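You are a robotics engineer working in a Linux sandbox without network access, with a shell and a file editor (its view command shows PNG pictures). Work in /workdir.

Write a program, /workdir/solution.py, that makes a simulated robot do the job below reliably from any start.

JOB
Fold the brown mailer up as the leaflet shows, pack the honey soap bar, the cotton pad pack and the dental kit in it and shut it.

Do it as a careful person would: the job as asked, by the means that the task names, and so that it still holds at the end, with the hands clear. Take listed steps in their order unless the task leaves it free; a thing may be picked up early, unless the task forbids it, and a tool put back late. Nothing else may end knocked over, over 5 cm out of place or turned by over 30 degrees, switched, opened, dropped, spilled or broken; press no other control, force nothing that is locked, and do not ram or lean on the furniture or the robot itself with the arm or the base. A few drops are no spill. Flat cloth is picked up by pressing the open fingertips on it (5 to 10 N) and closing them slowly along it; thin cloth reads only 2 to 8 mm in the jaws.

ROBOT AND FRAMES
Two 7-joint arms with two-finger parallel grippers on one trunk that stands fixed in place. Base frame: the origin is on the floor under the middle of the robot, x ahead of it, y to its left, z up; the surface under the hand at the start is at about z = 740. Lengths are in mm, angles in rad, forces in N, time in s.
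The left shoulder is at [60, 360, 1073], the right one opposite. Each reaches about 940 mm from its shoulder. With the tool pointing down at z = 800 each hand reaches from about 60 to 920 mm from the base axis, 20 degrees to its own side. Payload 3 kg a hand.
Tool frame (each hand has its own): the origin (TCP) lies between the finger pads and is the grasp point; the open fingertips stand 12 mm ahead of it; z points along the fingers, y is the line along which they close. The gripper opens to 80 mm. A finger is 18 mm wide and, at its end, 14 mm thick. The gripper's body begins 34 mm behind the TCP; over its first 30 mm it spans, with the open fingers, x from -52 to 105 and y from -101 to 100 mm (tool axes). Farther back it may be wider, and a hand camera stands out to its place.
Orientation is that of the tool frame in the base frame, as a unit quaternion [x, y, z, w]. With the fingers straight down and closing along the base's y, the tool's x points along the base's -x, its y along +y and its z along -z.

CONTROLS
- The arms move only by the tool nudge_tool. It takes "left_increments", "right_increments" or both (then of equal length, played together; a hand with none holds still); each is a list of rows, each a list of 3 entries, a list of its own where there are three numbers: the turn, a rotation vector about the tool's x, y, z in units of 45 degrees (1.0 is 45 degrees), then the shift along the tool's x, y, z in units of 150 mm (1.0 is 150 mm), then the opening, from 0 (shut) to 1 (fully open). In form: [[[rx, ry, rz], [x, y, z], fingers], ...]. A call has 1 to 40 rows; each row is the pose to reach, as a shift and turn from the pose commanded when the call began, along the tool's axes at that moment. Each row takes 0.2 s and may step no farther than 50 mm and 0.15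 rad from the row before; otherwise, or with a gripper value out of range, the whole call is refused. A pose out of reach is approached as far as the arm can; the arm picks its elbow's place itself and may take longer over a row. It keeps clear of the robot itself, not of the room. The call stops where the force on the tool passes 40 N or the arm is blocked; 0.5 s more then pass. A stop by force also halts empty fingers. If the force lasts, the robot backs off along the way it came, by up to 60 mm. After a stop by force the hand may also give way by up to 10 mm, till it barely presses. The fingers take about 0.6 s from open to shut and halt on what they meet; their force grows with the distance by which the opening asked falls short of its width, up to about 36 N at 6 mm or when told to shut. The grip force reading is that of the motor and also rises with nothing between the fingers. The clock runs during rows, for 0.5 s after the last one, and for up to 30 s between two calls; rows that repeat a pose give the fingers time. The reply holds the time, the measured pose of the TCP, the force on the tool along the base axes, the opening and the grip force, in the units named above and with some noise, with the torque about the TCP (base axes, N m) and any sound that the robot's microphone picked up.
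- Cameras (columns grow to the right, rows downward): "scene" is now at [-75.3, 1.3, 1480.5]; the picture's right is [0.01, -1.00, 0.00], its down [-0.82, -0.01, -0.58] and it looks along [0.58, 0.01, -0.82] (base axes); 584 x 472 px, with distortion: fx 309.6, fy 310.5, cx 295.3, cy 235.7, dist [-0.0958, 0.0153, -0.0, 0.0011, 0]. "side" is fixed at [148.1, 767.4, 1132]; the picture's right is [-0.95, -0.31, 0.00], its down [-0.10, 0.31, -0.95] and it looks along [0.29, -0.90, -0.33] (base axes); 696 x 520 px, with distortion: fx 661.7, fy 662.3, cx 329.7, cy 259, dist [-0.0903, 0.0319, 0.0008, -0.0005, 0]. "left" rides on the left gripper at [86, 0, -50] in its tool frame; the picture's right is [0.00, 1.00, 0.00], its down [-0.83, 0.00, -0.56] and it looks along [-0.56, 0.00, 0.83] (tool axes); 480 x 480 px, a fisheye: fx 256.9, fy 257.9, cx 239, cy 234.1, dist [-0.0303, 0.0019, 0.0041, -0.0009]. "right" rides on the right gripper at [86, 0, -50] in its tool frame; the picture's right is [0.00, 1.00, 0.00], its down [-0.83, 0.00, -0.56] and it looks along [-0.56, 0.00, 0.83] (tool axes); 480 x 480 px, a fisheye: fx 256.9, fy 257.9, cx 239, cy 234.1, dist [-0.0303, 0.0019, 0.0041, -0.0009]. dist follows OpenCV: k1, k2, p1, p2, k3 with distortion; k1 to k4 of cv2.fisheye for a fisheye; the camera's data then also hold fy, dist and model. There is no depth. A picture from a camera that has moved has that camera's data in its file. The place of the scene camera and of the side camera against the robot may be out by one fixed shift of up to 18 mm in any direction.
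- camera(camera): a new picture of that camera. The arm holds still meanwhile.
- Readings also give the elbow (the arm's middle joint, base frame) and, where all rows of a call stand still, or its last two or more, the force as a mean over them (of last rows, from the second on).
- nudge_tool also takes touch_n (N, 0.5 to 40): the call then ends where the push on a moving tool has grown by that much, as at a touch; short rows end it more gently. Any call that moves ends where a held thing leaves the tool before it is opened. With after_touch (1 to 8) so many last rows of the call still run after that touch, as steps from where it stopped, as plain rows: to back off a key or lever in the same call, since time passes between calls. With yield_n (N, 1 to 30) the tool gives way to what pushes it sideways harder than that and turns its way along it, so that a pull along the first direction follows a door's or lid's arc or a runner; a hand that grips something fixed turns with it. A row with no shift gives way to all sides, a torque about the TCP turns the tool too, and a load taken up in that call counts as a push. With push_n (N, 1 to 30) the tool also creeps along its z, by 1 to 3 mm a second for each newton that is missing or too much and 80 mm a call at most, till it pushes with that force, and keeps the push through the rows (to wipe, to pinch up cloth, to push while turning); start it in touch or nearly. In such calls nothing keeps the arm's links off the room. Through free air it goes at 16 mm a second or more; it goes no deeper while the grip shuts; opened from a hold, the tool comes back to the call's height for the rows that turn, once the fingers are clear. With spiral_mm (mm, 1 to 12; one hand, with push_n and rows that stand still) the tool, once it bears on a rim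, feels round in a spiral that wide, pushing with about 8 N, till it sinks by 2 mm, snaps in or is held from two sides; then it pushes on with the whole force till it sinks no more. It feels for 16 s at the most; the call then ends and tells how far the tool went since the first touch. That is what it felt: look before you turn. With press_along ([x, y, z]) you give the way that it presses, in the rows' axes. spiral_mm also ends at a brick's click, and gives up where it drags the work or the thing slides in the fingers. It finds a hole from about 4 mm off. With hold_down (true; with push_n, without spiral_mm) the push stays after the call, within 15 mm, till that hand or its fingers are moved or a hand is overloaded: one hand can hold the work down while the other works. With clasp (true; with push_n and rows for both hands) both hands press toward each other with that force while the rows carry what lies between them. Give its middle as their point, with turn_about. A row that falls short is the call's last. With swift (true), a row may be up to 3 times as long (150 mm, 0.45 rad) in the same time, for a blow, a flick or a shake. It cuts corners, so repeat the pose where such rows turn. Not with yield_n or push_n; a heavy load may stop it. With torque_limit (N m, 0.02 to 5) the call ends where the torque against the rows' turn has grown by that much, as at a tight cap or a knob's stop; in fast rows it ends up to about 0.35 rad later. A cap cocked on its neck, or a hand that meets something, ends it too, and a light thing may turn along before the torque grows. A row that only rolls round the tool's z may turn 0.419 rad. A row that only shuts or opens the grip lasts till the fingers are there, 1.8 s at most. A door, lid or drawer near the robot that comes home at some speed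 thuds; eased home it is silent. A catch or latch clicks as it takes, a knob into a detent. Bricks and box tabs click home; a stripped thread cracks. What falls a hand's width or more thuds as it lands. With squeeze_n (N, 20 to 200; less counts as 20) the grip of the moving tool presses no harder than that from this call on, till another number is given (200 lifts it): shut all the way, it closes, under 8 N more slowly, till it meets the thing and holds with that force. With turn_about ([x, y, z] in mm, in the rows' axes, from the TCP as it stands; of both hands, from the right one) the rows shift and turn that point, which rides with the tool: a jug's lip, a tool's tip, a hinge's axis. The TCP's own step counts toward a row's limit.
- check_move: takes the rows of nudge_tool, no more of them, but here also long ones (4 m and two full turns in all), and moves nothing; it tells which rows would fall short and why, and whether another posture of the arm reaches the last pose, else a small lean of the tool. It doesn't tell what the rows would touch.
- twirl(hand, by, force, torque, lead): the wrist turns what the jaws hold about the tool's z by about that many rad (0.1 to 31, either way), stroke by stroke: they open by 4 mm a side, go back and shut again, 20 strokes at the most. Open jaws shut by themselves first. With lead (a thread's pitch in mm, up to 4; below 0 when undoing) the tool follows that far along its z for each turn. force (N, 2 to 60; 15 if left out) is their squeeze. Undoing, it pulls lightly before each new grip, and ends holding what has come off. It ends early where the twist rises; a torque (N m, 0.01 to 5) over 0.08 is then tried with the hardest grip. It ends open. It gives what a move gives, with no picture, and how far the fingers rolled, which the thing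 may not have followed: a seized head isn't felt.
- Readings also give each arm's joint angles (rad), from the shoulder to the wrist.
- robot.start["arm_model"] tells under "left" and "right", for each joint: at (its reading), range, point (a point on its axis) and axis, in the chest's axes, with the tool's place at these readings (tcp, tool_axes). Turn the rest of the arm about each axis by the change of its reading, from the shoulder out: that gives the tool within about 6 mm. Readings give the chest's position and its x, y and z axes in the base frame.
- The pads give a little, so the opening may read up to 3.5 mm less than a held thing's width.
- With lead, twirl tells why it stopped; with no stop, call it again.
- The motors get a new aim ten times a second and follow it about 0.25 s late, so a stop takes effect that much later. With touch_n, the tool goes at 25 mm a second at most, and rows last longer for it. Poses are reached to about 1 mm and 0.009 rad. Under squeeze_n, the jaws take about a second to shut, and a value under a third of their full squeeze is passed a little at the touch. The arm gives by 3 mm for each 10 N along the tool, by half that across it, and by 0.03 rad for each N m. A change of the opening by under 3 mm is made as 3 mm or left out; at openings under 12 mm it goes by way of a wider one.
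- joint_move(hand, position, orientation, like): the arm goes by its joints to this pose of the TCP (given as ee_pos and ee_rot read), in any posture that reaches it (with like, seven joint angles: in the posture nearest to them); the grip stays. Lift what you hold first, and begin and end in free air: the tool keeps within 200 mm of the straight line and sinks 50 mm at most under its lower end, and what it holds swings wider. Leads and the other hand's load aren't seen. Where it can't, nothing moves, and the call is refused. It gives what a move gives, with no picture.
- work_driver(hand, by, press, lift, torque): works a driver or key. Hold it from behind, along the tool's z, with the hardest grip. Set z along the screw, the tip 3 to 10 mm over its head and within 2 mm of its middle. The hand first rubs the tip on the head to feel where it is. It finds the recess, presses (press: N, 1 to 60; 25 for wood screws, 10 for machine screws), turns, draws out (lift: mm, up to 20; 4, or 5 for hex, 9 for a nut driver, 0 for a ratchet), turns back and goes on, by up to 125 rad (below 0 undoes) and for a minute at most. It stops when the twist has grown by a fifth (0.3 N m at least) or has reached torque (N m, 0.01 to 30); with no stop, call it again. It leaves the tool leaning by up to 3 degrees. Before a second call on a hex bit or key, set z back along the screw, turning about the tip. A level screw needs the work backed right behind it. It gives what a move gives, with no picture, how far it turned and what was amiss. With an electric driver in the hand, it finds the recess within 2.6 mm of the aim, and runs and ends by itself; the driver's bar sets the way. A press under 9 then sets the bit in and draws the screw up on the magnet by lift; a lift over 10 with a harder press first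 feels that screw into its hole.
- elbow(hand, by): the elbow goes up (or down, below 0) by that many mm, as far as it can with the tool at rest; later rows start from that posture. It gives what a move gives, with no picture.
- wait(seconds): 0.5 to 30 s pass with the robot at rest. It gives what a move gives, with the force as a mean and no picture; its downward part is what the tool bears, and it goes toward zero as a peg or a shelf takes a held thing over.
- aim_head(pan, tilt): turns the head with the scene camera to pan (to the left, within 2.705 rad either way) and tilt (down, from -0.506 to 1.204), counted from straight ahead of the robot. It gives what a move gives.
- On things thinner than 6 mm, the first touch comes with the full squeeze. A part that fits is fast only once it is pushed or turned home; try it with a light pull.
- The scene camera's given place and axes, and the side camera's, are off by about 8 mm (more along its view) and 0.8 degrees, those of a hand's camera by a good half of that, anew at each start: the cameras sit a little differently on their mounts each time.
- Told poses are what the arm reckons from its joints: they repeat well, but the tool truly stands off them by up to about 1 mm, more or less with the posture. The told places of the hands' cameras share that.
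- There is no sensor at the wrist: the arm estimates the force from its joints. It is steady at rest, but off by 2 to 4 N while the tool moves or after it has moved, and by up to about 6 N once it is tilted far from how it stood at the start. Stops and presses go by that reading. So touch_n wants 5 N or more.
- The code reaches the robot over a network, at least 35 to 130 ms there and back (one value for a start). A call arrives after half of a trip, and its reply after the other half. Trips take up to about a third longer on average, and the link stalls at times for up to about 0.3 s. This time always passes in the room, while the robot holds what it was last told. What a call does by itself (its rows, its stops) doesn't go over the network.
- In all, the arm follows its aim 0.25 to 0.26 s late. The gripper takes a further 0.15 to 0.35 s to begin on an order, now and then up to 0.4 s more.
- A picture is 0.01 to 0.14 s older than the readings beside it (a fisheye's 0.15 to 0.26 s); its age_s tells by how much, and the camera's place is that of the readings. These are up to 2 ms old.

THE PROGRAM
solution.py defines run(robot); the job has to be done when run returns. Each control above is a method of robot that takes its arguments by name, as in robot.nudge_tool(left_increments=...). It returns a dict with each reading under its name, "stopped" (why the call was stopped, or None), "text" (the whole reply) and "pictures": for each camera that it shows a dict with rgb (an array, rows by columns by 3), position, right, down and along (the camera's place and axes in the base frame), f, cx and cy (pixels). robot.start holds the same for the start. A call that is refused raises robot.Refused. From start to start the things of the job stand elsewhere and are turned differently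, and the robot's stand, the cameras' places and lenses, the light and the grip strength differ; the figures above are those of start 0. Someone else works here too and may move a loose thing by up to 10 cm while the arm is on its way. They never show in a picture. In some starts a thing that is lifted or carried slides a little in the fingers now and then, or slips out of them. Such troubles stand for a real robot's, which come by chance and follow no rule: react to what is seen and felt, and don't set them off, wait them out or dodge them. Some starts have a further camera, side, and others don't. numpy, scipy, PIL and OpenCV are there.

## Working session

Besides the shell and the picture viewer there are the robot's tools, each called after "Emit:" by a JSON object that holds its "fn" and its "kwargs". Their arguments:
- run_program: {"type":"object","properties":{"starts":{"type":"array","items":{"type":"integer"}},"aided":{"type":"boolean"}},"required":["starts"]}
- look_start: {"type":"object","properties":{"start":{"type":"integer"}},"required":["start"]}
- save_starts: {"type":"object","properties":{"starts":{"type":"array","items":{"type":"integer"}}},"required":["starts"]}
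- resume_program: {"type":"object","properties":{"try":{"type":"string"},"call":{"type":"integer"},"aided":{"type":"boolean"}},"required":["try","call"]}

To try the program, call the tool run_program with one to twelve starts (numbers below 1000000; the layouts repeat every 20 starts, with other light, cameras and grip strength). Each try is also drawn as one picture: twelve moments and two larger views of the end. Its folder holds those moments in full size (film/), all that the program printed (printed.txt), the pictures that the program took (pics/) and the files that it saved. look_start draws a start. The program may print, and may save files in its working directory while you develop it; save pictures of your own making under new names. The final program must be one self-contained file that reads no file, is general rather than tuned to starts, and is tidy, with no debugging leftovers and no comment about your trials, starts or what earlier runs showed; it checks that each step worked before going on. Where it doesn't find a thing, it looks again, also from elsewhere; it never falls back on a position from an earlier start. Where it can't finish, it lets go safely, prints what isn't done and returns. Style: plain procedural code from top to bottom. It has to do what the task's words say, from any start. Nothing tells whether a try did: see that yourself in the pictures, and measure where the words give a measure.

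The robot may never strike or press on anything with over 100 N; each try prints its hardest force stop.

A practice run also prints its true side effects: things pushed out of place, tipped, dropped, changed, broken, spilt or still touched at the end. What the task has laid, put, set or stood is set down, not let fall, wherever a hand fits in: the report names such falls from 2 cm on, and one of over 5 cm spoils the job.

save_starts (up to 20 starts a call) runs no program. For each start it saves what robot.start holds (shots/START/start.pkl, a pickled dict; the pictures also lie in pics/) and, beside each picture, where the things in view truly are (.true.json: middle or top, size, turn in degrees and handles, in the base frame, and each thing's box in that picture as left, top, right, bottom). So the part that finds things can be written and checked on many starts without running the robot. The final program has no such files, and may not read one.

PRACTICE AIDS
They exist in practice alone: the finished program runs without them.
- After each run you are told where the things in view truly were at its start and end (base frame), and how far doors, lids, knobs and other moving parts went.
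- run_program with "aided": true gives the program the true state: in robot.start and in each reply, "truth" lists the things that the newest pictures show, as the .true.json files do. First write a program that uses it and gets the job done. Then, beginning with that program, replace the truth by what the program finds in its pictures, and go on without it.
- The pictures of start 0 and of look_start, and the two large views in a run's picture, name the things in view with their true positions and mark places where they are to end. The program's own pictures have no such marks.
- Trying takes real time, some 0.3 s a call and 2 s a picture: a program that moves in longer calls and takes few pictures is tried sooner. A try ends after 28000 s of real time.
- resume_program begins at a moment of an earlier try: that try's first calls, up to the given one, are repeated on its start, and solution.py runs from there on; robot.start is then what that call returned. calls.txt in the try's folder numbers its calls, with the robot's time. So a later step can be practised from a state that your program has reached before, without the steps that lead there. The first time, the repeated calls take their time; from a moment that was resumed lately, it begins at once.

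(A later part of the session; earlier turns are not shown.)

```bash
cd /workdir; cat dev/src/e_steps.py
```

```text
# ---------------------------------------------------------------- holding the mailer by its front wall

def wall_grip(hand, along=70., lean=20., side=None, upright=False):
    """An upright grip does not lean with the loose wall, which near the shoulder would straighten the wrist."""
    return {'hand': hand, 'along': along, 'lean': lean, 'side': side or SIDE[hand], 'upright': upright}


def pinch(grip, fold=90., opening=0., up=46., about=(0, 0, 0), turn=np.eye(3), shift=(0, 0, 0)):
    """The pose of a pinch on the front wall, with the whole mailer turned about a point and shifted."""
    (c, s), (upright, aslant) = cos_sin(fold), cos_sin(grip['lean'])
    along_wall, out = np.array([0, -c, s]), grip['side'] * X
    point = grip['along'] * out + (0, -WALL_Y, HALF) + up * along_wall
    axes = axes_from(-upright * along_wall - aslant * out, out)
    return at(about + turn @ (point - about) + shift, turn @ axes, opening, (0, 0, 0))


def loose_fold():
    return float(np.clip(S['fold']['front'] + 9, 78, 90))


def grasp_fold(grip):
    return 90. if grip['upright'] else loose_fold()


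def astride_wall(grip, opening, up=46.):
    fold = grasp_fold(grip)
    return pinch(grip, fold, opening, up, shift=(0, (loose_fold() - fold) * opening / 72, 0))


def take_wall(grip):
    hand, above = grip['hand'], astride_wall(grip, 56, 115)
    move({hand: [(above[0] + 60 * Z, *above[1:]), above, astride_wall(grip, 56)]})
    move({hand: [astride_wall(grip, 0)] * 4}, squeeze_n=200)
    if not 1.5 < width(hand) < 6:
        raise Stopped('the front wall is not between the fingers')
    move({hand: [pinch(grip, angle) for angle in between([grasp_fold(grip), 90], 3)]})


def press_wall(grip, depth, fold=90.):
    move({grip['hand']: [pinch(grip, fold, shift=(0, 0, -depth))] * 3})


def release_wall(grip):
    move({grip['hand']: [pinch(grip, angle) for angle in between([90, grasp_fold(grip)], 2)]
          + [astride_wall(grip, opening) for opening in (20, 40, 56, 56, 56)] + [astride_wall(grip, 56, 125)]})


def drag(grip, goal, outline):
    """Slide the mailer by its front wall to a new place, round whatever stands in the way."""
    way = []
    for place in route(S['place'], goal, outline):
        S['place'] = place
        way.append(pinch(grip))
    move({grip['hand']: way}, step=15)


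def move_mailer(stage, trial):
    grip = wall_grip('left', 40, 10)
    take_wall(grip)
    drag(grip, best_place(stage), OPEN_OUTLINE if stage == 'sides' else BOX_OUTLINE)
    release_wall(grip)


# ---------------------------------------------------------------- front and back wall

def folding_hand():
    return 'right' if -45 < wrap(S['place'][2]) < 100 else 'left'


def slide_needed():
    """The least shift of the flat mailer that brings its thumb notch within reach and onto the table."""
    shifts = np.array([(x, y, 0.) for x in range(-100, 101, 10) for y in range(-100, 101, 10)])
    places = S['place'] + shifts
    notch, camera = np.moveaxis(spread(places, [(0, -135), (0, -250)]), 1, 0)
    reach = np.linalg.norm(notch - SHOULDER[folding_hand()], axis=1)
    elbow_room = np.linalg.norm(camera - SHOULDER[OTHER[folding_hand()]], axis=1)
    cost = (np.linalg.norm(shifts, axis=1) / 10 + np.maximum(reach - 750, 0) / 2 + np.maximum(130 - elbow_room, 0) / 2
            + shortfall('inside', places, [(-60, -115), (60, -115)], 0)
            + shortfall('inside', places, [(0, 55)], 70) + shortfall('clear', places, FLAT_OUTLINE, 3))
    return shifts[np.argmin(cost)]


def slide_flat(trial):
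    """Press on the flat mailer and stroke it along; it follows the fingertips about half way."""
    shift = slide_needed()
    hand = min(HANDS, key=lambda h: np.linalg.norm(S['place'][:2] - SHOULDER[h]))
    axes = mailer_frame()[1].T @ parked(hand)[1]
    stroke = mailer_frame()[1].T @ shift * min(2., 90 / np.linalg.norm(shift))
    start = np.array([0, 50, 0]) - stroke / 4
    move({hand: [at(start + 90 * Z, axes, 80), at(start + 10 * Z, axes, 80)]})
    touch_down(hand, 12)
    move({hand: shifted(hand, stroke)}, step=2.5, push_n=6)
    S['aim'][hand] = (*measured(hand), 80.)
    move({hand: shifted(hand, 60 * Z)}, step=8)


def feel_table(trial):
    """Touch the mailer's floor to learn the table's height as the folding hand reckons it."""
    hand, upright = folding_hand(), leaning(-Y)
    move({hand: [at((0, -45, 120), upright, 0), at((0, -45, 9), upright, 0)]})
    touch_down(hand, 14)
    S['table'], S['touched'] = tip_height(hand) - 2 * HALF - 0.4, S['place']
    move({hand: shifted(hand, 60 * Z)}, step=15)


def pry_front_wall(hand, across, first):
    """Push the shut fingers into the thumb notch and lift the wall's edge by friction."""
    radius = WALL_HEIGHT + 3

    def on_edge(angle):
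        point = rx(-angle) @ (0, -radius, 0.7 - HALF) + (across, -WALL_Y, HALF)
        return at(point, leaning(-Y, np.interp(angle, (20, 50), (0, 8))), 0, FLANK)

    move({hand: on_edge(first)}, step=3)
    radius -= 6
    for _ in range(5):
        move({hand: [on_edge(first)] * 3}, step=1.2)
        missing = 3.5 + give(hand)[1]
        if missing < 0.4:
            break
        radius -= min(1.2 * missing, 2.5)
    move({hand: [on_edge(angle) for angle in between([first, first + 12], 3)]}, step=2)
    move({hand: [on_edge(angle) for angle in between([first + 12, 56], 18)]}, step=5)


def fold_front_wall(trial):
    folder = folding_hand()
    holder = OTHER[folder]
    upright, across, first = leaning(-Y), (2., 4., 0., 3.)[trial], S['fold']['front']

    def behind_wall(angle, gap=0.):
        axes = leaning(-Y, np.interp(angle, (75, 118), (10, 25)))
        edge = rx(-angle) @ (0, -WALL_HEIGHT, -HALF) + (0, -WALL_Y, HALF)
        past = axes[:, 2] if angle < 65 else rx(-angle) @ Y
        return at(edge + 10 * past - gap * Y, axes, 0, FLANK)

    # Held out, the holder's elbow is out of the folding wrist's way, but its shoulder takes more room.
    room = np.linalg.norm(at((0, -135, 0), upright, 0)[0][:2] - SHOULDER[holder])
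    settle(holder, bool(room > 270) != (trial == 3))
    if first < 15:
        move({folder: [at((0, -100, 120), upright, 0), at((across, -139, 40), upright, 0),
                       at((across, -139, 12), upright, 0)]})
    brace = leaning(rz(-np.clip(wrap(S['place'][2]) + 75, 0, 25) * (holder == 'right')) @ Y, 30)
    move({holder: [at((0, 27, 150), brace, 70), at((0, 27, 14), brace, 70)]})
    hold_down(holder, 18, (0, 3))
    if first < 15:
        pry_front_wall(folder, across, 0 if first < 6 else first - 2)
        first = 22
        move({folder: [shifted(folder, (0, -28, 0)), behind_wall(first, 8)]})
    else:
        move({folder: [at((0, -135, 100), leaning(-Y, 10), 0), behind_wall(first, 12)]})
    move({folder: [behind_wall(angle) for angle in between([first, 122], 20)]})
    wait(8)
    move({folder: [behind_wall(angle) for angle in range(120, 55, -10)]
          + [behind_wall(55, 12), at((0, -115, 95), leaning(-Y, 8), 0)]})
    move({holder: [shifted(holder, (0, 20, 130)), parked(holder)]})


def turn_mailer(trial):
    """Bring a mailer that lies far round into the working place."""
    goal = best_place('swing')
    turn = wrap(goal[2] - S['place'][2])

    def strain(grip):
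        bearing = wrap(S['place'][2] + (90 - 90 * grip['side']), WRIST_MIDDLE[grip['hand']])
        twist = max(abs(bearing + share * turn - WRIST_MIDDLE[grip['hand']]) for share in (0, 1))
        return np.linalg.norm(pinch(grip)[0][:2] - SHOULDER[grip['hand']]) + 20 * max(twist - 125, 0)

    grip = min((wall_grip(hand, 30, 0, side) for hand in HANDS for side in (-1, 1)), key=strain)
    move({OTHER[grip['hand']]: shifted(OTHER[grip['hand']], (0, 0, 60))})
    take_wall(grip)
    drag(grip, goal, WALLED_OUTLINE)
    # So near its shoulder the hand cannot lean with the wall, so it stays upright and opens all the way.
    grip['upright'] = True
    move({grip['hand']: [astride_wall(grip, opening) for opening in (20, 40, 60, 80, 80, 80)]
          + [astride_wall(grip, 80, 110)]}, step=10)


def fold_back_wall(trial):
    """Hold the back wall on the table and swing the floor over it, which creases the wall past upright."""
    grip, brace = wall_grip('left'), ry(14) @ leaning(Y, 26)
    hinge = np.array([0, WALL_Y, HALF])

    def swung(angle, squeeze):
        return pinch(grip, max(90, angle - 38) - angle, about=hinge, turn=rx(-angle), shift=squeeze * rx(-angle) @ Y)

    take_wall(grip)
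    drag(grip, best_place('swing'), WALLED_OUTLINE)
    move({'right': [at((120, 108, 150), brace, 0), at((65, 108, 40), brace, 0), at((65, 108, 16), brace, 0)]})
    hold_down('right', 20)
    try:
        move({'left': [swung(angle, np.clip((angle - 60) / 15, 0, 2)) for angle in range(3, 109, 3)]})
        move({'right': [shifted('right', (0, 5, 12)), shifted('right', (20, 25, 30)),
                        at((290, 150, 80), leaning(Y, 20), 0)]})
        move({'left': [swung(angle, 2) for angle in between([108, 141], 12)]})
        wait(10)
    finally:
        reached = min(range(0, 142, 3), key=lambda a: np.linalg.norm(swung(a, 0)[0] - measured('left')[0]))
        move({'left': [swung(angle, -2 * (70 < angle < 110)) for angle in between([reached, 0], 30)]})
    # The swing has bent the front wall outward, so it is creased once more.
    move({'left': [pinch(grip, angle) for angle in between([90, 118], 8)], 'right': shifted('right', (0, 0, 20))})
    wait(8)
    move({'left': [pinch(grip, angle) for angle in between([118, 90], 5)]})
    move({'right': at((330, 60, 220), outward('right', 0), 80)})
    drag(grip, best_place('sides'), OPEN_OUTLINE)
    release_wall(grip)


# ---------------------------------------------------------------- ears and side walls

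def inner_finger(hand, x, y, z, lean=0., opening=80., roll=0., depth=7.):
    """Fingers that close across the mailer, with the tip of the one nearer its middle at this point."""
    s = SIDE[hand]
    return at((s * x, y, z), outward(hand, 90, lean, roll), opening, (0, s * (opening / 2 + depth), 12))


def fold_front_ear(hand):
    move({hand: [inner_finger(hand, 160, -90, 130), inner_finger(hand, 134, -85, 32)]})
    move({hand: [inner_finger(hand, x, y, 32) for x, y in ((134, -45), (125, -30), (105, -28), (75, -28), (65, -30))]},
         step=10)
    wait(5)
    move({hand: [inner_finger(hand, 90, -28, 32), inner_finger(hand, 135, -28, 32), inner_finger(hand, 180, 0, 110)]},
         step=20)


def start_back_ear(hand):
    """Turn the ear forward between the fingers, under the lid's wing; a mere push would bring the wall along."""
    s, tilt = SIDE[hand], rx(90 - S['fold']['back']).T

    def on_ear(angle, opening=None, gap=0., back=0.):
        opening = opening or np.interp(angle, (15, 60), (50, 14))
        turn = tilt @ rz(-s * angle)
        point = (s * 95, WALL_Y, HALF) + turn @ (s * 40, HALF + gap, 42)
        return at(point, turn @ outward(hand, 0, 37), opening, (0, -s * opening / 2, back))

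    first = S['fold'][hand + ' back ear']
    outside = on_ear(first, 70, 10, 50)
    move({hand: [(outside[0] + mailer_frame()[1] @ (s * 60, -20, 50), *outside[1:]), outside, on_ear(first, 70, 10)]},
         step=30)
    move({hand: [on_ear(first, 60, 5)] + [on_ear(angle) for angle in between([first, 88], 20)]})
    wait(3)
    move({hand: [on_ear(angle, 14 + (88 - angle)) for angle in between([88, 52], 6)]
          + [on_ear(52, 50, 10), on_ear(52, 50, 10, 70)]}, step=20)


def fold_back_ear(hand):
    wall = WALL_Y - 5 + 48 / np.tan(np.radians(S['fold']['back']))
    if S['fold'][hand + ' back ear'] < 35:
        start_back_ear(hand)
    move({hand: [inner_finger(hand, 182, wall - 10, 95, 22), inner_finger(hand, 168, wall - 4, 36, 22)]})
    sweep = ((146, 5), (135, 16), (120, 29), (100, 34), (75, 31), (60, 25))
    move({hand: [inner_finger(hand, x, wall - ahead, 36, 22) for x, ahead in sweep]}, step=10)
    wait(7)
    move({hand: [inner_finger(hand, 90, wall - 35, 36, 22), inner_finger(hand, 135, wall - 35, 36, 22),
                 inner_finger(hand, 180, 10, 110, 10)]}, step=20)


def ears_folded(hand):
    return min(S['fold'][f'{hand} {end} ear'] for end in ('front', 'back')) > 72


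def fold_ears(hand, trial):
    grip = wall_grip(OTHER[hand])
    take_wall(grip)
    press_wall(grip, 6)
    if S['fold'][hand + ' front ear'] <= 72:
        fold_front_ear(hand)
    if S['fold'][hand + ' back ear'] <= 72:
        fold_back_ear(hand)
    release_wall(grip)


def crease_side(hand, trial):
    """Roll the mailer onto its side flap, which then stands off the table."""
    grip, s = wall_grip(hand, 60, -10), SIDE[hand]

    def rolled(angle):
        return pinch(grip, about=np.array([s * SIDE_X, 0, HALF]), turn=ry(s * angle),
                     shift=(0, 0, -2 * np.clip((angle - 30) / 20, 0, 1)))

    take_wall(grip)
    move({hand: [rolled(angle) for angle in between([0, 60], 20)]})
    wait(5)
    move({hand: [rolled(angle) for angle in between([60, 0], 12)]})
    release_wall(grip)


def clamp_ears(hand):
    """Draw the back wall upright with the palm on its ear, then pinch the tips of both ears together."""
    s, axes = SIDE[hand], outward(hand, 90)

    def on_ear(back, lift, opening=40.):
        point = rx(back) @ (0, 54.2, 40.5) + (s * 100, WALL_Y - 17, HALF + lift)
        return at(point, axes, opening, (0, 0, PALM))

    first = np.interp(S['fold']['back'], (40, 76, 86), (36, 72, 90))
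    move({hand: [at((s * 200, -10, 130), axes, 40), on_ear(first, 60), on_ear(first, 6)]})
    move({hand: [on_ear(first, -3.5)] * 2}, step=2)
    move({hand: [on_ear(back, -3.5) for back in between([first, 91], 10)]}, step=3)
    move({hand: [on_ear(90, -5, 0)] * 5}, squeeze_n=200)
    if not 1.5 < width(hand) < 9:
        raise Stopped('the ears are not between the fingers')


def release_ears(hand):
    s = SIDE[hand]
    move({hand: [shifted(hand, (0, 0, 5), opening) for opening in (15, 30, 40, 40, 40)]
          + [shifted(hand, (0, 0, 20), 40), shifted(hand, (s * 50, 0, 85), 40)]})


def roll_side(hand):
    """Lift the flat side flap by its edge and fold it over the ears with the back of a finger."""
    def finger(x, z, opening=80., roll=-15.):
        return inner_finger(hand, x, -8, z, 0, opening, roll, 13)

    def under_edge(angle, gap=0.):
        (c, s), share = cos_sin(angle), np.clip((angle - 40) / 25, 0, 1)
        below = np.interp(angle, (25, 50, 88), (15, 13, 26))
        opening = np.interp(angle, (25, 40, 65), (20, 50, 80))
        return finger(SIDE_X + 134 * c + gap, max(HALF + 134 * s - below, 37), opening, -8 - 7 * share)

    first = min(S['fold'][hand + ' wall'] - 4, 50)
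    move({hand: [finger(270, 170, 20, -8), under_edge(first, 20), under_edge(first, 1)]})
    move({hand: [under_edge(angle) for angle in between([first, 52], 5)]}, step=10)
    if move({hand: [under_edge(angle) for angle in between([52, 88], 7)]}, step=10, touch_n=14):
        raise Stopped('the side flap has caught on something')
    if width(OTHER[hand]) < 1.5:
        raise Stopped('the mailer has slipped out of the other hand')
    move({hand: [finger(x, z) for x, z in ((80, 102), (66, 95), (56, 84), (56, 30))]}, step=5)
    move({hand: [finger(62, 28, 60), finger(68, 27, 40), finger(70, 27, 28), finger(70, 27, 28)]}, step=4)


def curl_side(hand):
    """Stand up a side flap that is curled already: one finger pushes its outer wall, the other its inner wall."""
    def fingers(x, z, opening=70., roll=-40.):
        return at((SIDE[hand] * x, -8, z), outward(hand, 90, 0, roll), opening, (0, -SIDE[hand] * opening / 2, 12))

    move({hand: [fingers(220, 140), fingers(170, 34)]})
    keys = ((102, 45), (102, 35, 52, -28), (104, 26, 42, -22), (109, 22, 30, -15))
    if move({hand: [fingers(*key) for key in keys]}, step=5, touch_n=16):
        raise Stopped('the side flap has caught on something')


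def astride_side(hand, forward, z, opening, roll=0.):
    """Forward of the middle, the hand passes the other one while that holds the ears opposite."""
    return at((SIDE[hand] * 95, -8 - 20 * forward, z + 2.5 * forward), outward(hand, 90, 8 * forward, roll), opening)


def curled(hand):
    return S['fold'][hand + ' top'] + S['fold'][hand + ' inner'] > 50


def raise_side(hand, forward):
    """Get the fingers astride the double wall, rolling it up first unless it already stands."""
    if not curled(hand):
        roll_side(hand)
    elif S['fold'][hand + ' wall'] < 80:
        curl_side(hand)
    else:
        move({hand: [astride_side(hand, forward, z, 56, -15) for z in (170, 90)]})
        move({hand: astride_side(hand, forward, 27, 56, -15)}, step=8)


def lock_side(hand, forward, clicks):
    """Close on the double wall till its tabs stand over their slots, and press on its top till they click."""
    astride = partial(astride_side, hand, forward)
    move({hand: [astride(25, 28, -15), astride(25, 24)]}, step=4)
    for attempt in range(4):
        if attempt:
            # The top crease is bent home with the inner wall slack, since its spring may keep the tabs out.
            move({hand: [astride(25, 34)] * 4 + [astride(13, 34)] * 4 + [astride(25, 34), astride(25, 24)]}, step=2)
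        for _ in range(7):
            move({hand: [astride(25, 0)] * 5}, squeeze_n=200)
            if width(hand) < 12:
                break
            # The pad grips the inner wall's edge; opening a little lets it slide down.
            move({hand: [astride(25, width(hand) + 5)] * 3})
        move({hand: [astride(25, 14)] * 4})
        move({hand: [astride(25, 0)] * 7}, squeeze_n=20)
        move({hand: [astride(18, 0)] * 3 + [astride(15, 0)] * 3 + [astride(22, 0)] * 2}, step=1.5)
        move({hand: [astride(23, 13)] * 4})
        move({hand: [astride(16, 13)] * 3 + [astride(25, 13)]}, step=2)
        if S['clicks'] > clicks:
            S['locked'].add(hand)
            break
    move({hand: [astride(25, 14)] + [astride(26, 48)] * 3 + [astride(45, 48, -10), astride(110, 48, -10)]})


def side_locked(hand):
    return hand in S['locked'] and S['fold'][hand + ' wall'] > 84


def fold_side(hand, trial):
    holder, clicks = OTHER[hand], S['clicks']
    if holder in S['locked']:
        grip = wall_grip(holder, 60)
        take_wall(grip)
        press_wall(grip, 6, 89)
        raise_side(hand, False)
        release_wall(grip)
        park(holder)
        lock_side(hand, False, clicks)
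    else:
        grip = wall_grip(hand, 70, 0, upright=True) if curled(hand) else wall_grip(hand, 70, 15)
        take_wall(grip)
        press_wall(grip, 3, 91)
        clamp_ears(holder)
        release_wall(grip)
        raise_side(hand, True)
        lock_side(hand, True, clicks)
        release_ears(holder)


# ---------------------------------------------------------------- lid, wings and tuck flap

def tuck_pinch(hand, across, lid, tilt, opening, up=33., lean=0.):
    """A pinch on the tuck flap, which then points `tilt` forward from the vertical."""
    point = lid_edge(lid) + across * X + up * (rx(tilt) @ Z)
    return at(point, rx(tilt) @ outward(hand, 0, lean), opening, (0, 0, 0))


def take_tuck(hand, across, lid, tilt, lean=0.):
    move({hand: [tuck_pinch(hand, across + aside * SIDE[hand], lid, tilt, 70, up, lean)
                 for aside, up in ((50, 120), (0, 90), (0, 33))]})
    set_fingers(hand, 0, 5, squeeze_n=200)
    if not 1.5 < width(hand) < 6:
        raise Stopped('the tuck flap is not between the fingers')


def release_tuck(hand):
    position, axes, _ = S['aim'][hand]
    move({hand: [(position, axes, opening) for opening in (30, 70, 70, 70)] + [(position - 75 * axes[:, 2], axes, 70)]})


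def bend_lid_back(trial):
    """Bend the lid back, out of the way of the packing hand; that also creases the tuck flap."""
    grip = wall_grip('left', 60)
    lid, tilt = S['fold']['lid'], S['fold']['lid'] + S['fold']['tuck']
    take_wall(grip)
    drag(grip, best_place('packing'), BOX_OUTLINE)
    press_wall(grip, 5, 89)
    take_tuck('right', 45, lid, tilt)
    move({'right': [tuck_pinch('right', 45, *key, 0) for key in between([(lid, tilt), (-76, 16)], 20)]})
    wait(8)
    move({'right': [tuck_pinch('right', 45, *key, 0) for key in between([(-76, 16), (-43, 10)], 7)]})
    release_tuck('right')
    release_wall(grip)


def fold_wing(hand, trial):
    """One hand holds the lid by its tuck flap, the other sweeps the wing round with a finger."""
    holder, s, lid = OTHER[hand], SIDE[hand], S['fold']['lid']

    def finger(x, y, swivel=0., z=128.):
        point = LID_HINGE + rx(lid) @ ((s * x, y, z) - LID_HINGE)
        return at(point, rx(lid) @ outward(hand, swivel, 78), 80, (0, -s * 40, 12))

    sweep = [(125, 58), (120, 40), (107, 24), (89, 14, 3), (68, 13, 6), (55, 24, 6), (53, 27.5 + 3 * trial, 6)]
    take_tuck(holder, s * 52, lid, -4, 5)
    move({hand: [finger(260, 60, 0, 240), finger(200, 85), finger(127, 80)]})
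    move({hand: [finger(*key) for key in sweep]}, step=6)
    wait(8)
    move({hand: [finger(*key) for key in sweep[-2:2:-1]] + [finger(130, 5), finger(230, 5)]}, step=15)
    release_tuck(holder)
    move({hand: finger(270, 30, 0, 230), holder: shifted(holder, (-s * 90, 0, 20))})


def raise_lid(trial):
    """Crease the tuck flap with the palm and bring the lid forward, while the left hand stops the box."""
    lid, tuck = S['fold']['lid'], S['fold']['tuck']
    ceiling = lid_edge(0)[2] + 3

    def stop(y, z):
        return at((0, y, z), outward('left', 90, 38), 70, FLANK)

    def palm(point, ahead, tilt):
        """The palm on a point that lies `ahead` of the rear finger."""
        return at(point, rx(tilt) @ outward('right'), 80, (0, ahead - 40, PALM))

    def cupped(angle):
        if angle < 0:
            return palm(lid_edge(angle) + 3 * Z, HALF, min(0, (angle + 10) / 5))
        behind = (ceiling - 46 - LID_HINGE[2]) * np.tan(np.radians(angle))
        return palm((0, WALL_Y - behind, ceiling), HALF, 0)

    tip = lid_edge(lid) + TUCK_LENGTH * (rx(lid + tuck) @ Z)
    flat = lid_edge(-30) + TUCK_LENGTH * (rx(86) @ Z)
    move({'right': [palm(tip + 70 * Z, 60, -15), palm(tip + 10 * Z, 60, -15)],
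          'left': [stop(-85, 160), stop(-85, 50), stop(-61, 45)]})
    move({'right': [palm(tip + share * (flat - tip) + HALF * Z, 60, 11 * share - 15) for share in (0.2, 0.5, 0.8, 1)]},
         step=4)
    wait(8)
    move({'right': [cupped(angle) for angle in between([-30, 26], 20)]}, step=6)
    wait(8)
    move({'right': [cupped(angle) for angle in between([26, 0], 6)]}, step=8)
    move({'right': [shifted('right', (0, 4, 12)), shifted('right', (0, 8, 90))],
          'left': [stop(-85, 50), stop(-95, 150)]}, step=15)


def hold_rim():
    """Press on the outer edge of the left wall, clear of the wing that comes down inside it. Returns the way back."""
    def on_rim(out, up):
        return at((-SIDE_X - 3 - out, 0, WALL_HEIGHT + up), outward('left', 0, 40), 64)

    move({'left': [on_rim(70, 80), on_rim(0, 30), on_rim(0, 7)]})
    touch_down('left', 14)
    move({'left': [shifted('left', (0, 0, -3))] * 3})
    return [on_rim(0, 10), on_rim(70, 80)]


def stand_behind():
    """Set the open fingers behind the back wall as a stop. Returns the way back."""
    way = [at((x, WALL_Y + HALF + gap, z), leaning(Y, lean), 80, FLANK)
           for x, gap, z, lean in ((-170, 20, 170, 20), (-48, 20, 110, 38), (-48, 12, 42, 38), (-48, 0, 42, 38))]
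    move({'left': way})
    return way[-2::-1]


def shut_lid(trial):
    """Hold lid and tuck flap as a V between the fingertips and swing them in till the flap is behind the wall.

    The flap's spring would push the light box away, so the left hand steadies the box meanwhile: from behind
    where the lid is low enough to leave room for that, and otherwise from the side.
    """
    lid, tuck = S['fold']['lid'], S['fold']['tuck']

    def on_tuck(lid, tuck, tilt, opening, gap=0.):
        point = lid_edge(lid) + rx(lid + tuck) @ (0, HALF + gap, 44)
        return at(point, rx(tilt) @ outward('right'), opening, (0, opening / 2, 12))

    def on_lid(lid, tilt, opening):
        point = LID_HINGE + rx(lid) @ (0, HALF, LID_LENGTH - 56)
        return at(point, rx(tilt) @ outward('right'), opening, (0, -opening / 2, 12))

    def vee(lid, tuck):
        _, y, z = (0, HALF, -56) - rx(tuck) @ (0, HALF, 44)
        return lid, tuck, lid + np.degrees(np.arctan2(z, y)), np.hypot(y, z)

    def swing(*keys):
        return {'right': [on_tuck(*key) for key in between(keys, 5)]}

    tilt, start = lid + tuck - 104, min(lid + 6, 46)
    way_back = stand_behind() if lid > 39 else hold_rim()
    move({'right': [on_tuck(lid, tuck, angle, 80, gap)
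                    for angle, gap in ((max(tilt, -10), 80), (tilt, 40), (tilt, 6))]})
    move(swing((lid, tuck, tilt, 80), (start + 3, max(tuck, 90), start - 42, 80)), step=6)
    move(swing((start + 3, max(tuck, 90), start - 42, 80), (*vee(start, 108)[:3], 74)), step=6)
    move(swing((*vee(start, 108)[:3], 74), vee(start, 112)), step=6)
    move(swing(vee(start, 112), vee(start, 122)), step=6)
    wait(5)
    move(swing(vee(start, 122), vee((start + 52) / 2, 119), vee(52, 119)), step=8)
    if blocked('right', swing(vee(52, 119), vee(62, 119))['right'], 4, 9):
        raise Stopped('the tuck flap meets the front wall')
    move({'left': way_back}, step=20)
    for keys in ([(62, *vee(62, 119)[2:]), (65, 14, 60)], [(65, 14, 60), (68, 10, 70), (70, 8, 80)]):
        move({'right': [on_lid(*key) for key in between(keys, 3)]}, step=4)
    blocked('right', [on_lid(angle, 8, 80) for angle in between([70, 88], 9)], 2, 14)
    move({'right': [shifted('right', (0, 0, 12)), shifted('right', (0, 0, 90))]}, step=10)


def press_lid(trial):
    """Press on the lid's front edge; the fingertips' height tells whether it lies flush."""
    axes = outward('right', 90)
    move({'right': [at((0, -42, 160), axes, 60), at((0, -42, lid_edge(S['fold']['lid'])[2] + 10), axes, 60)]})
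    move({'right': at((0, -42, LID_HINGE[2] - 5 - 3 * trial), axes, 60)}, step=1.5, touch_n=12 + 6 * trial)
    wait(8)
    S['pressed'] = tip_height('right') < S['table'] + LID_HINGE[2] + HALF
    move({'right': [shifted('right', (0, 0, 12)), shifted('right', (0, 0, 90))]}, step=10)
```

```bash
cd /workdir; cat dev/src/f_packing.py dev/src/g_main.py
```

```text
# ---------------------------------------------------------------- packing

def packed(name):
    origin, turn = mailer_frame()
    x, y, _ = turn.T @ (seek_good(name)['top'] - origin)
    return abs(x) < 80 and abs(y) < 50


def pick_pose(name, good, opening, above=0.):
    """The kit is taken across its width near one end, the other two across their length."""
    turn, bearing, offset, lean = (0, 45, 38, 17) if name == KIT else (90, 130, 14, 3)
    toward = rz(wrap(good['state'][3] + turn, bearing, 180)) @ X
    axes = leaning(toward, lean)
    return good['top'] + offset * toward + (above - 7.5) * Z - axes @ TIPS, axes, opening


def drop_pose(name, opening, above=0.):
    """The hand's body does not fit into the box, so it is rolled to reach deeper."""
    if name == KIT:
        axes = rz(-2.3) @ rx(8) @ outward('left')
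        return at((-38, np.interp(above, (0, 11), (-9, -14)), 40.5 + above), axes, opening)
    s = -1 if name == SOAP else 1
    return at((34 * s + 1, np.interp(above, (22, 38), (17, 11)), 25 + above), outward('left', 90, 3, -10 * s), opening)


def take_good(name):
    """Come down on one of the goods, checking on the way that it still lies there, and grip it."""
    good = seek_good(name)
    for above in (110, 40, 0):
        opening = min(good['width'] + 24, 80)
        move({'left': [pick_pose(name, good, opening, height) for height in (min(above + 40, 110), max(above, 14))]})
        if above == 0 and move({'left': pick_pose(name, good, opening)}, step=3, touch_n=8):
            raise Stopped(f'the fingers have landed on something beside the {name}')
        seen = find_good(name, [shoot('left')], good)
        if seen and above == 110:
            good = seen
        if not seen or np.linalg.norm(seen['top'] - good['top']) > 9:
            raise Stopped(f'the {name} is not where it was')
    set_fingers('left', 0, 7, squeeze_n=20)
    if abs(width('left') - good['width']) > 6:
        raise Stopped(f'the {name} is not between the fingers')
    return good


def pack(name, trial):
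    def held():
        return abs(width('left') - good['width']) < 6

    def set_down(pose):
        move({'left': pose(0)}, step=2, touch_n=6)
        S['carrying'] = False
        set_fingers('left', good['width'] + 6, 5)
        move({'left': [pose(good['width'] + 6, 30), pose(good['width'] + 6, 110)]}, step=15)

    move({'right': shifted('right', (40, 0, 0))})
    good = take_good(name)
    S['carrying'] = True
    over_box = drop_pose(name, 0, 90)
    way = [pick_pose(name, good, 0, 20), pick_pose(name, good, 0, 120),
           (over_box[0] + mailer_frame()[1] @ (-200, -30, 0), *over_box[1:]), over_box]
    try:
        move({'left': way + [drop_pose(name, 0, 65)]}, step=30)
        if not held():
            raise Stopped(f'the {name} has slipped out')
        if move({'left': drop_pose(name, 0, 38)}, step=4, touch_n=8):
            raise Stopped(f'the {name} has met the rim')
    except Stopped:
        if held():
            passed = 1 + int(np.argmin([np.linalg.norm(pose[0] - measured('left')[0]) for pose in way]))
            move({'left': way[:passed][::-1]}, step=20)
            set_down(partial(pick_pose, name, good))
        raise
    move({'left': [drop_pose(name, 0, 22), drop_pose(name, 0, 11)]}, step=4, touch_n=8)
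    set_down(partial(drop_pose, name))


# ---------------------------------------------------------------- the job

def repeat(what, action, done, outcomes=(), elbows_out=HANDS, prepare=None, tries=3):
    """Repeat an action till the pictures show that it has worked, and tell whether it has.

    `outcomes` are the folds that it may leave behind.
    """
    for trial in range(tries):
        if done():
            return True
        if prepare:
            prepare()
        try:
            for hand in HANDS:
                settle(hand, hand in elbows_out)
            action(trial)
        except Stopped as why:
            print(f'Broken off ({what}): {why}.')
            withdraw()
            for hand in HANDS:
                settle(hand, hand in elbows_out)
        look(outcomes)
    return done()


def require(what, *details, **more):
    if not repeat(what, *details, **more):
        raise Unfinished(what)


def ready_flat():
    if S['fold']['front'] < 15:
        repeat('slide the mailer within reach', slide_flat, lambda: np.linalg.norm(slide_needed()) < 15, (), (),
               tries=2)
        S['touched'] = np.full(3, np.inf)
        require('touch the mailer', feel_table, lambda: np.linalg.norm(S['touched'] - S['place']) < 10, (), ())


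def ready_for(stage):
    repeat('move the mailer', partial(move_mailer, stage), partial(well_placed, stage),
           elbows_out=HANDS if stage == 'sides' else (), tries=2)


def fold_box():
    fold, ready = S['fold'], partial(ready_for, 'sides')
    require('fold up the front wall', fold_front_wall, lambda: fold['front'] > 55, [{'front': 69}], (), ready_flat, 4)
    require('turn the mailer', turn_mailer, lambda: abs(wrap(S['place'][2] + 90)) < 40, (), ())
    require('fold up the back wall', fold_back_wall, lambda: fold['back'] > 56, [{'front': 69, 'back': 65}])
    for hand in ('right', 'left'):
        ears = {f'{hand} front ear': 93, f'{hand} back ear': 93}
        require(f'fold in the {hand} ears', partial(fold_ears, hand), partial(ears_folded, hand), [ears], prepare=ready)
    for hand in ('right', 'left'):
        wall, top, inner = (f'{hand} {part}' for part in ('wall', 'top', 'inner'))
        require(f'crease the {hand} side', partial(crease_side, hand), lambda: fold[wall] > 20, [{wall: 28}],
                prepare=ready)
        require(f'lock the {hand} side', partial(fold_side, hand), partial(side_locked, hand),
                [{'front': 88, 'back': 88, wall: 90, top: 90, inner: 90}, {wall: 52, top: 35, inner: 60}],
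                prepare=ready)


def make_room(name):
    """Move the box away where the hand that picks this good would come down on it."""
    position, axes, _ = pick_pose(name, seek_good(name), 80)
    offsets = (map_points() - position) * (1, 1, 0)
    S['picking hand'] = np.maximum(abs(offsets @ axes[:, 0] - 40) - 90, abs(offsets @ axes[:, 1]) - 100)
    ready_for('packing')


def pack_goods():
    require('bend the lid back', bend_lid_back, lambda: S['fold']['lid'] < -28, [{'lid': -42, 'tuck': 52}])
    # One that cannot be gripped is tried again after the others, which may lie in the fingers' way.
    for attempt in (repeat, require):
        for name in GOODS:
            attempt(f'pack the {name}', partial(pack, name), partial(packed, name), (), ['right'],
                    partial(make_room, name), 4)


def shut_box():
    fold = S['fold']
    for hand in ('right', 'left'):
        require(f'fold the {hand} wing', partial(fold_wing, hand), lambda: fold[hand + ' wing'] > 82,
                [{hand + ' wing': 93, 'tuck': 42}], (), partial(ready_for, 'lid'))
    require('raise the lid', raise_lid, lambda: fold['lid'] > -18 and fold['tuck'] > 45,
            [{'lid': 5, 'tuck': 68}], ['right'])
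    require('put the tuck flap in', shut_lid, lambda: fold['lid'] > 70 and fold['tuck'] > 80,
            [{'lid': 85, 'tuck': 94}, {'lid': 48, 'tuck': 56}], ['right'])
    require('press the lid home', press_lid, lambda: S['pressed'] and fold['lid'] > 78,
            [{'lid': 90, 'tuck': 89}], ['right'])


def run(robot):
    S.update(robot=robot, reading=robot.start, clicks=0, carrying=False, pressed=False, locked=set(), table=740.,
             place=np.zeros(3), fold=dict.fromkeys(FOLDS, 0.))
    S['aim'] = {hand: (*measured(hand), width(hand)) for hand in HANDS}
    try:
        survey()
        fold_box()
        pack_goods()
        shut_box()
        print('The mailer is folded, packed and shut.')
    except (Stopped, Unfinished, robot.Refused) as what:
        withdraw()
        print(f'Not done: {what}, and the steps after it.')
```

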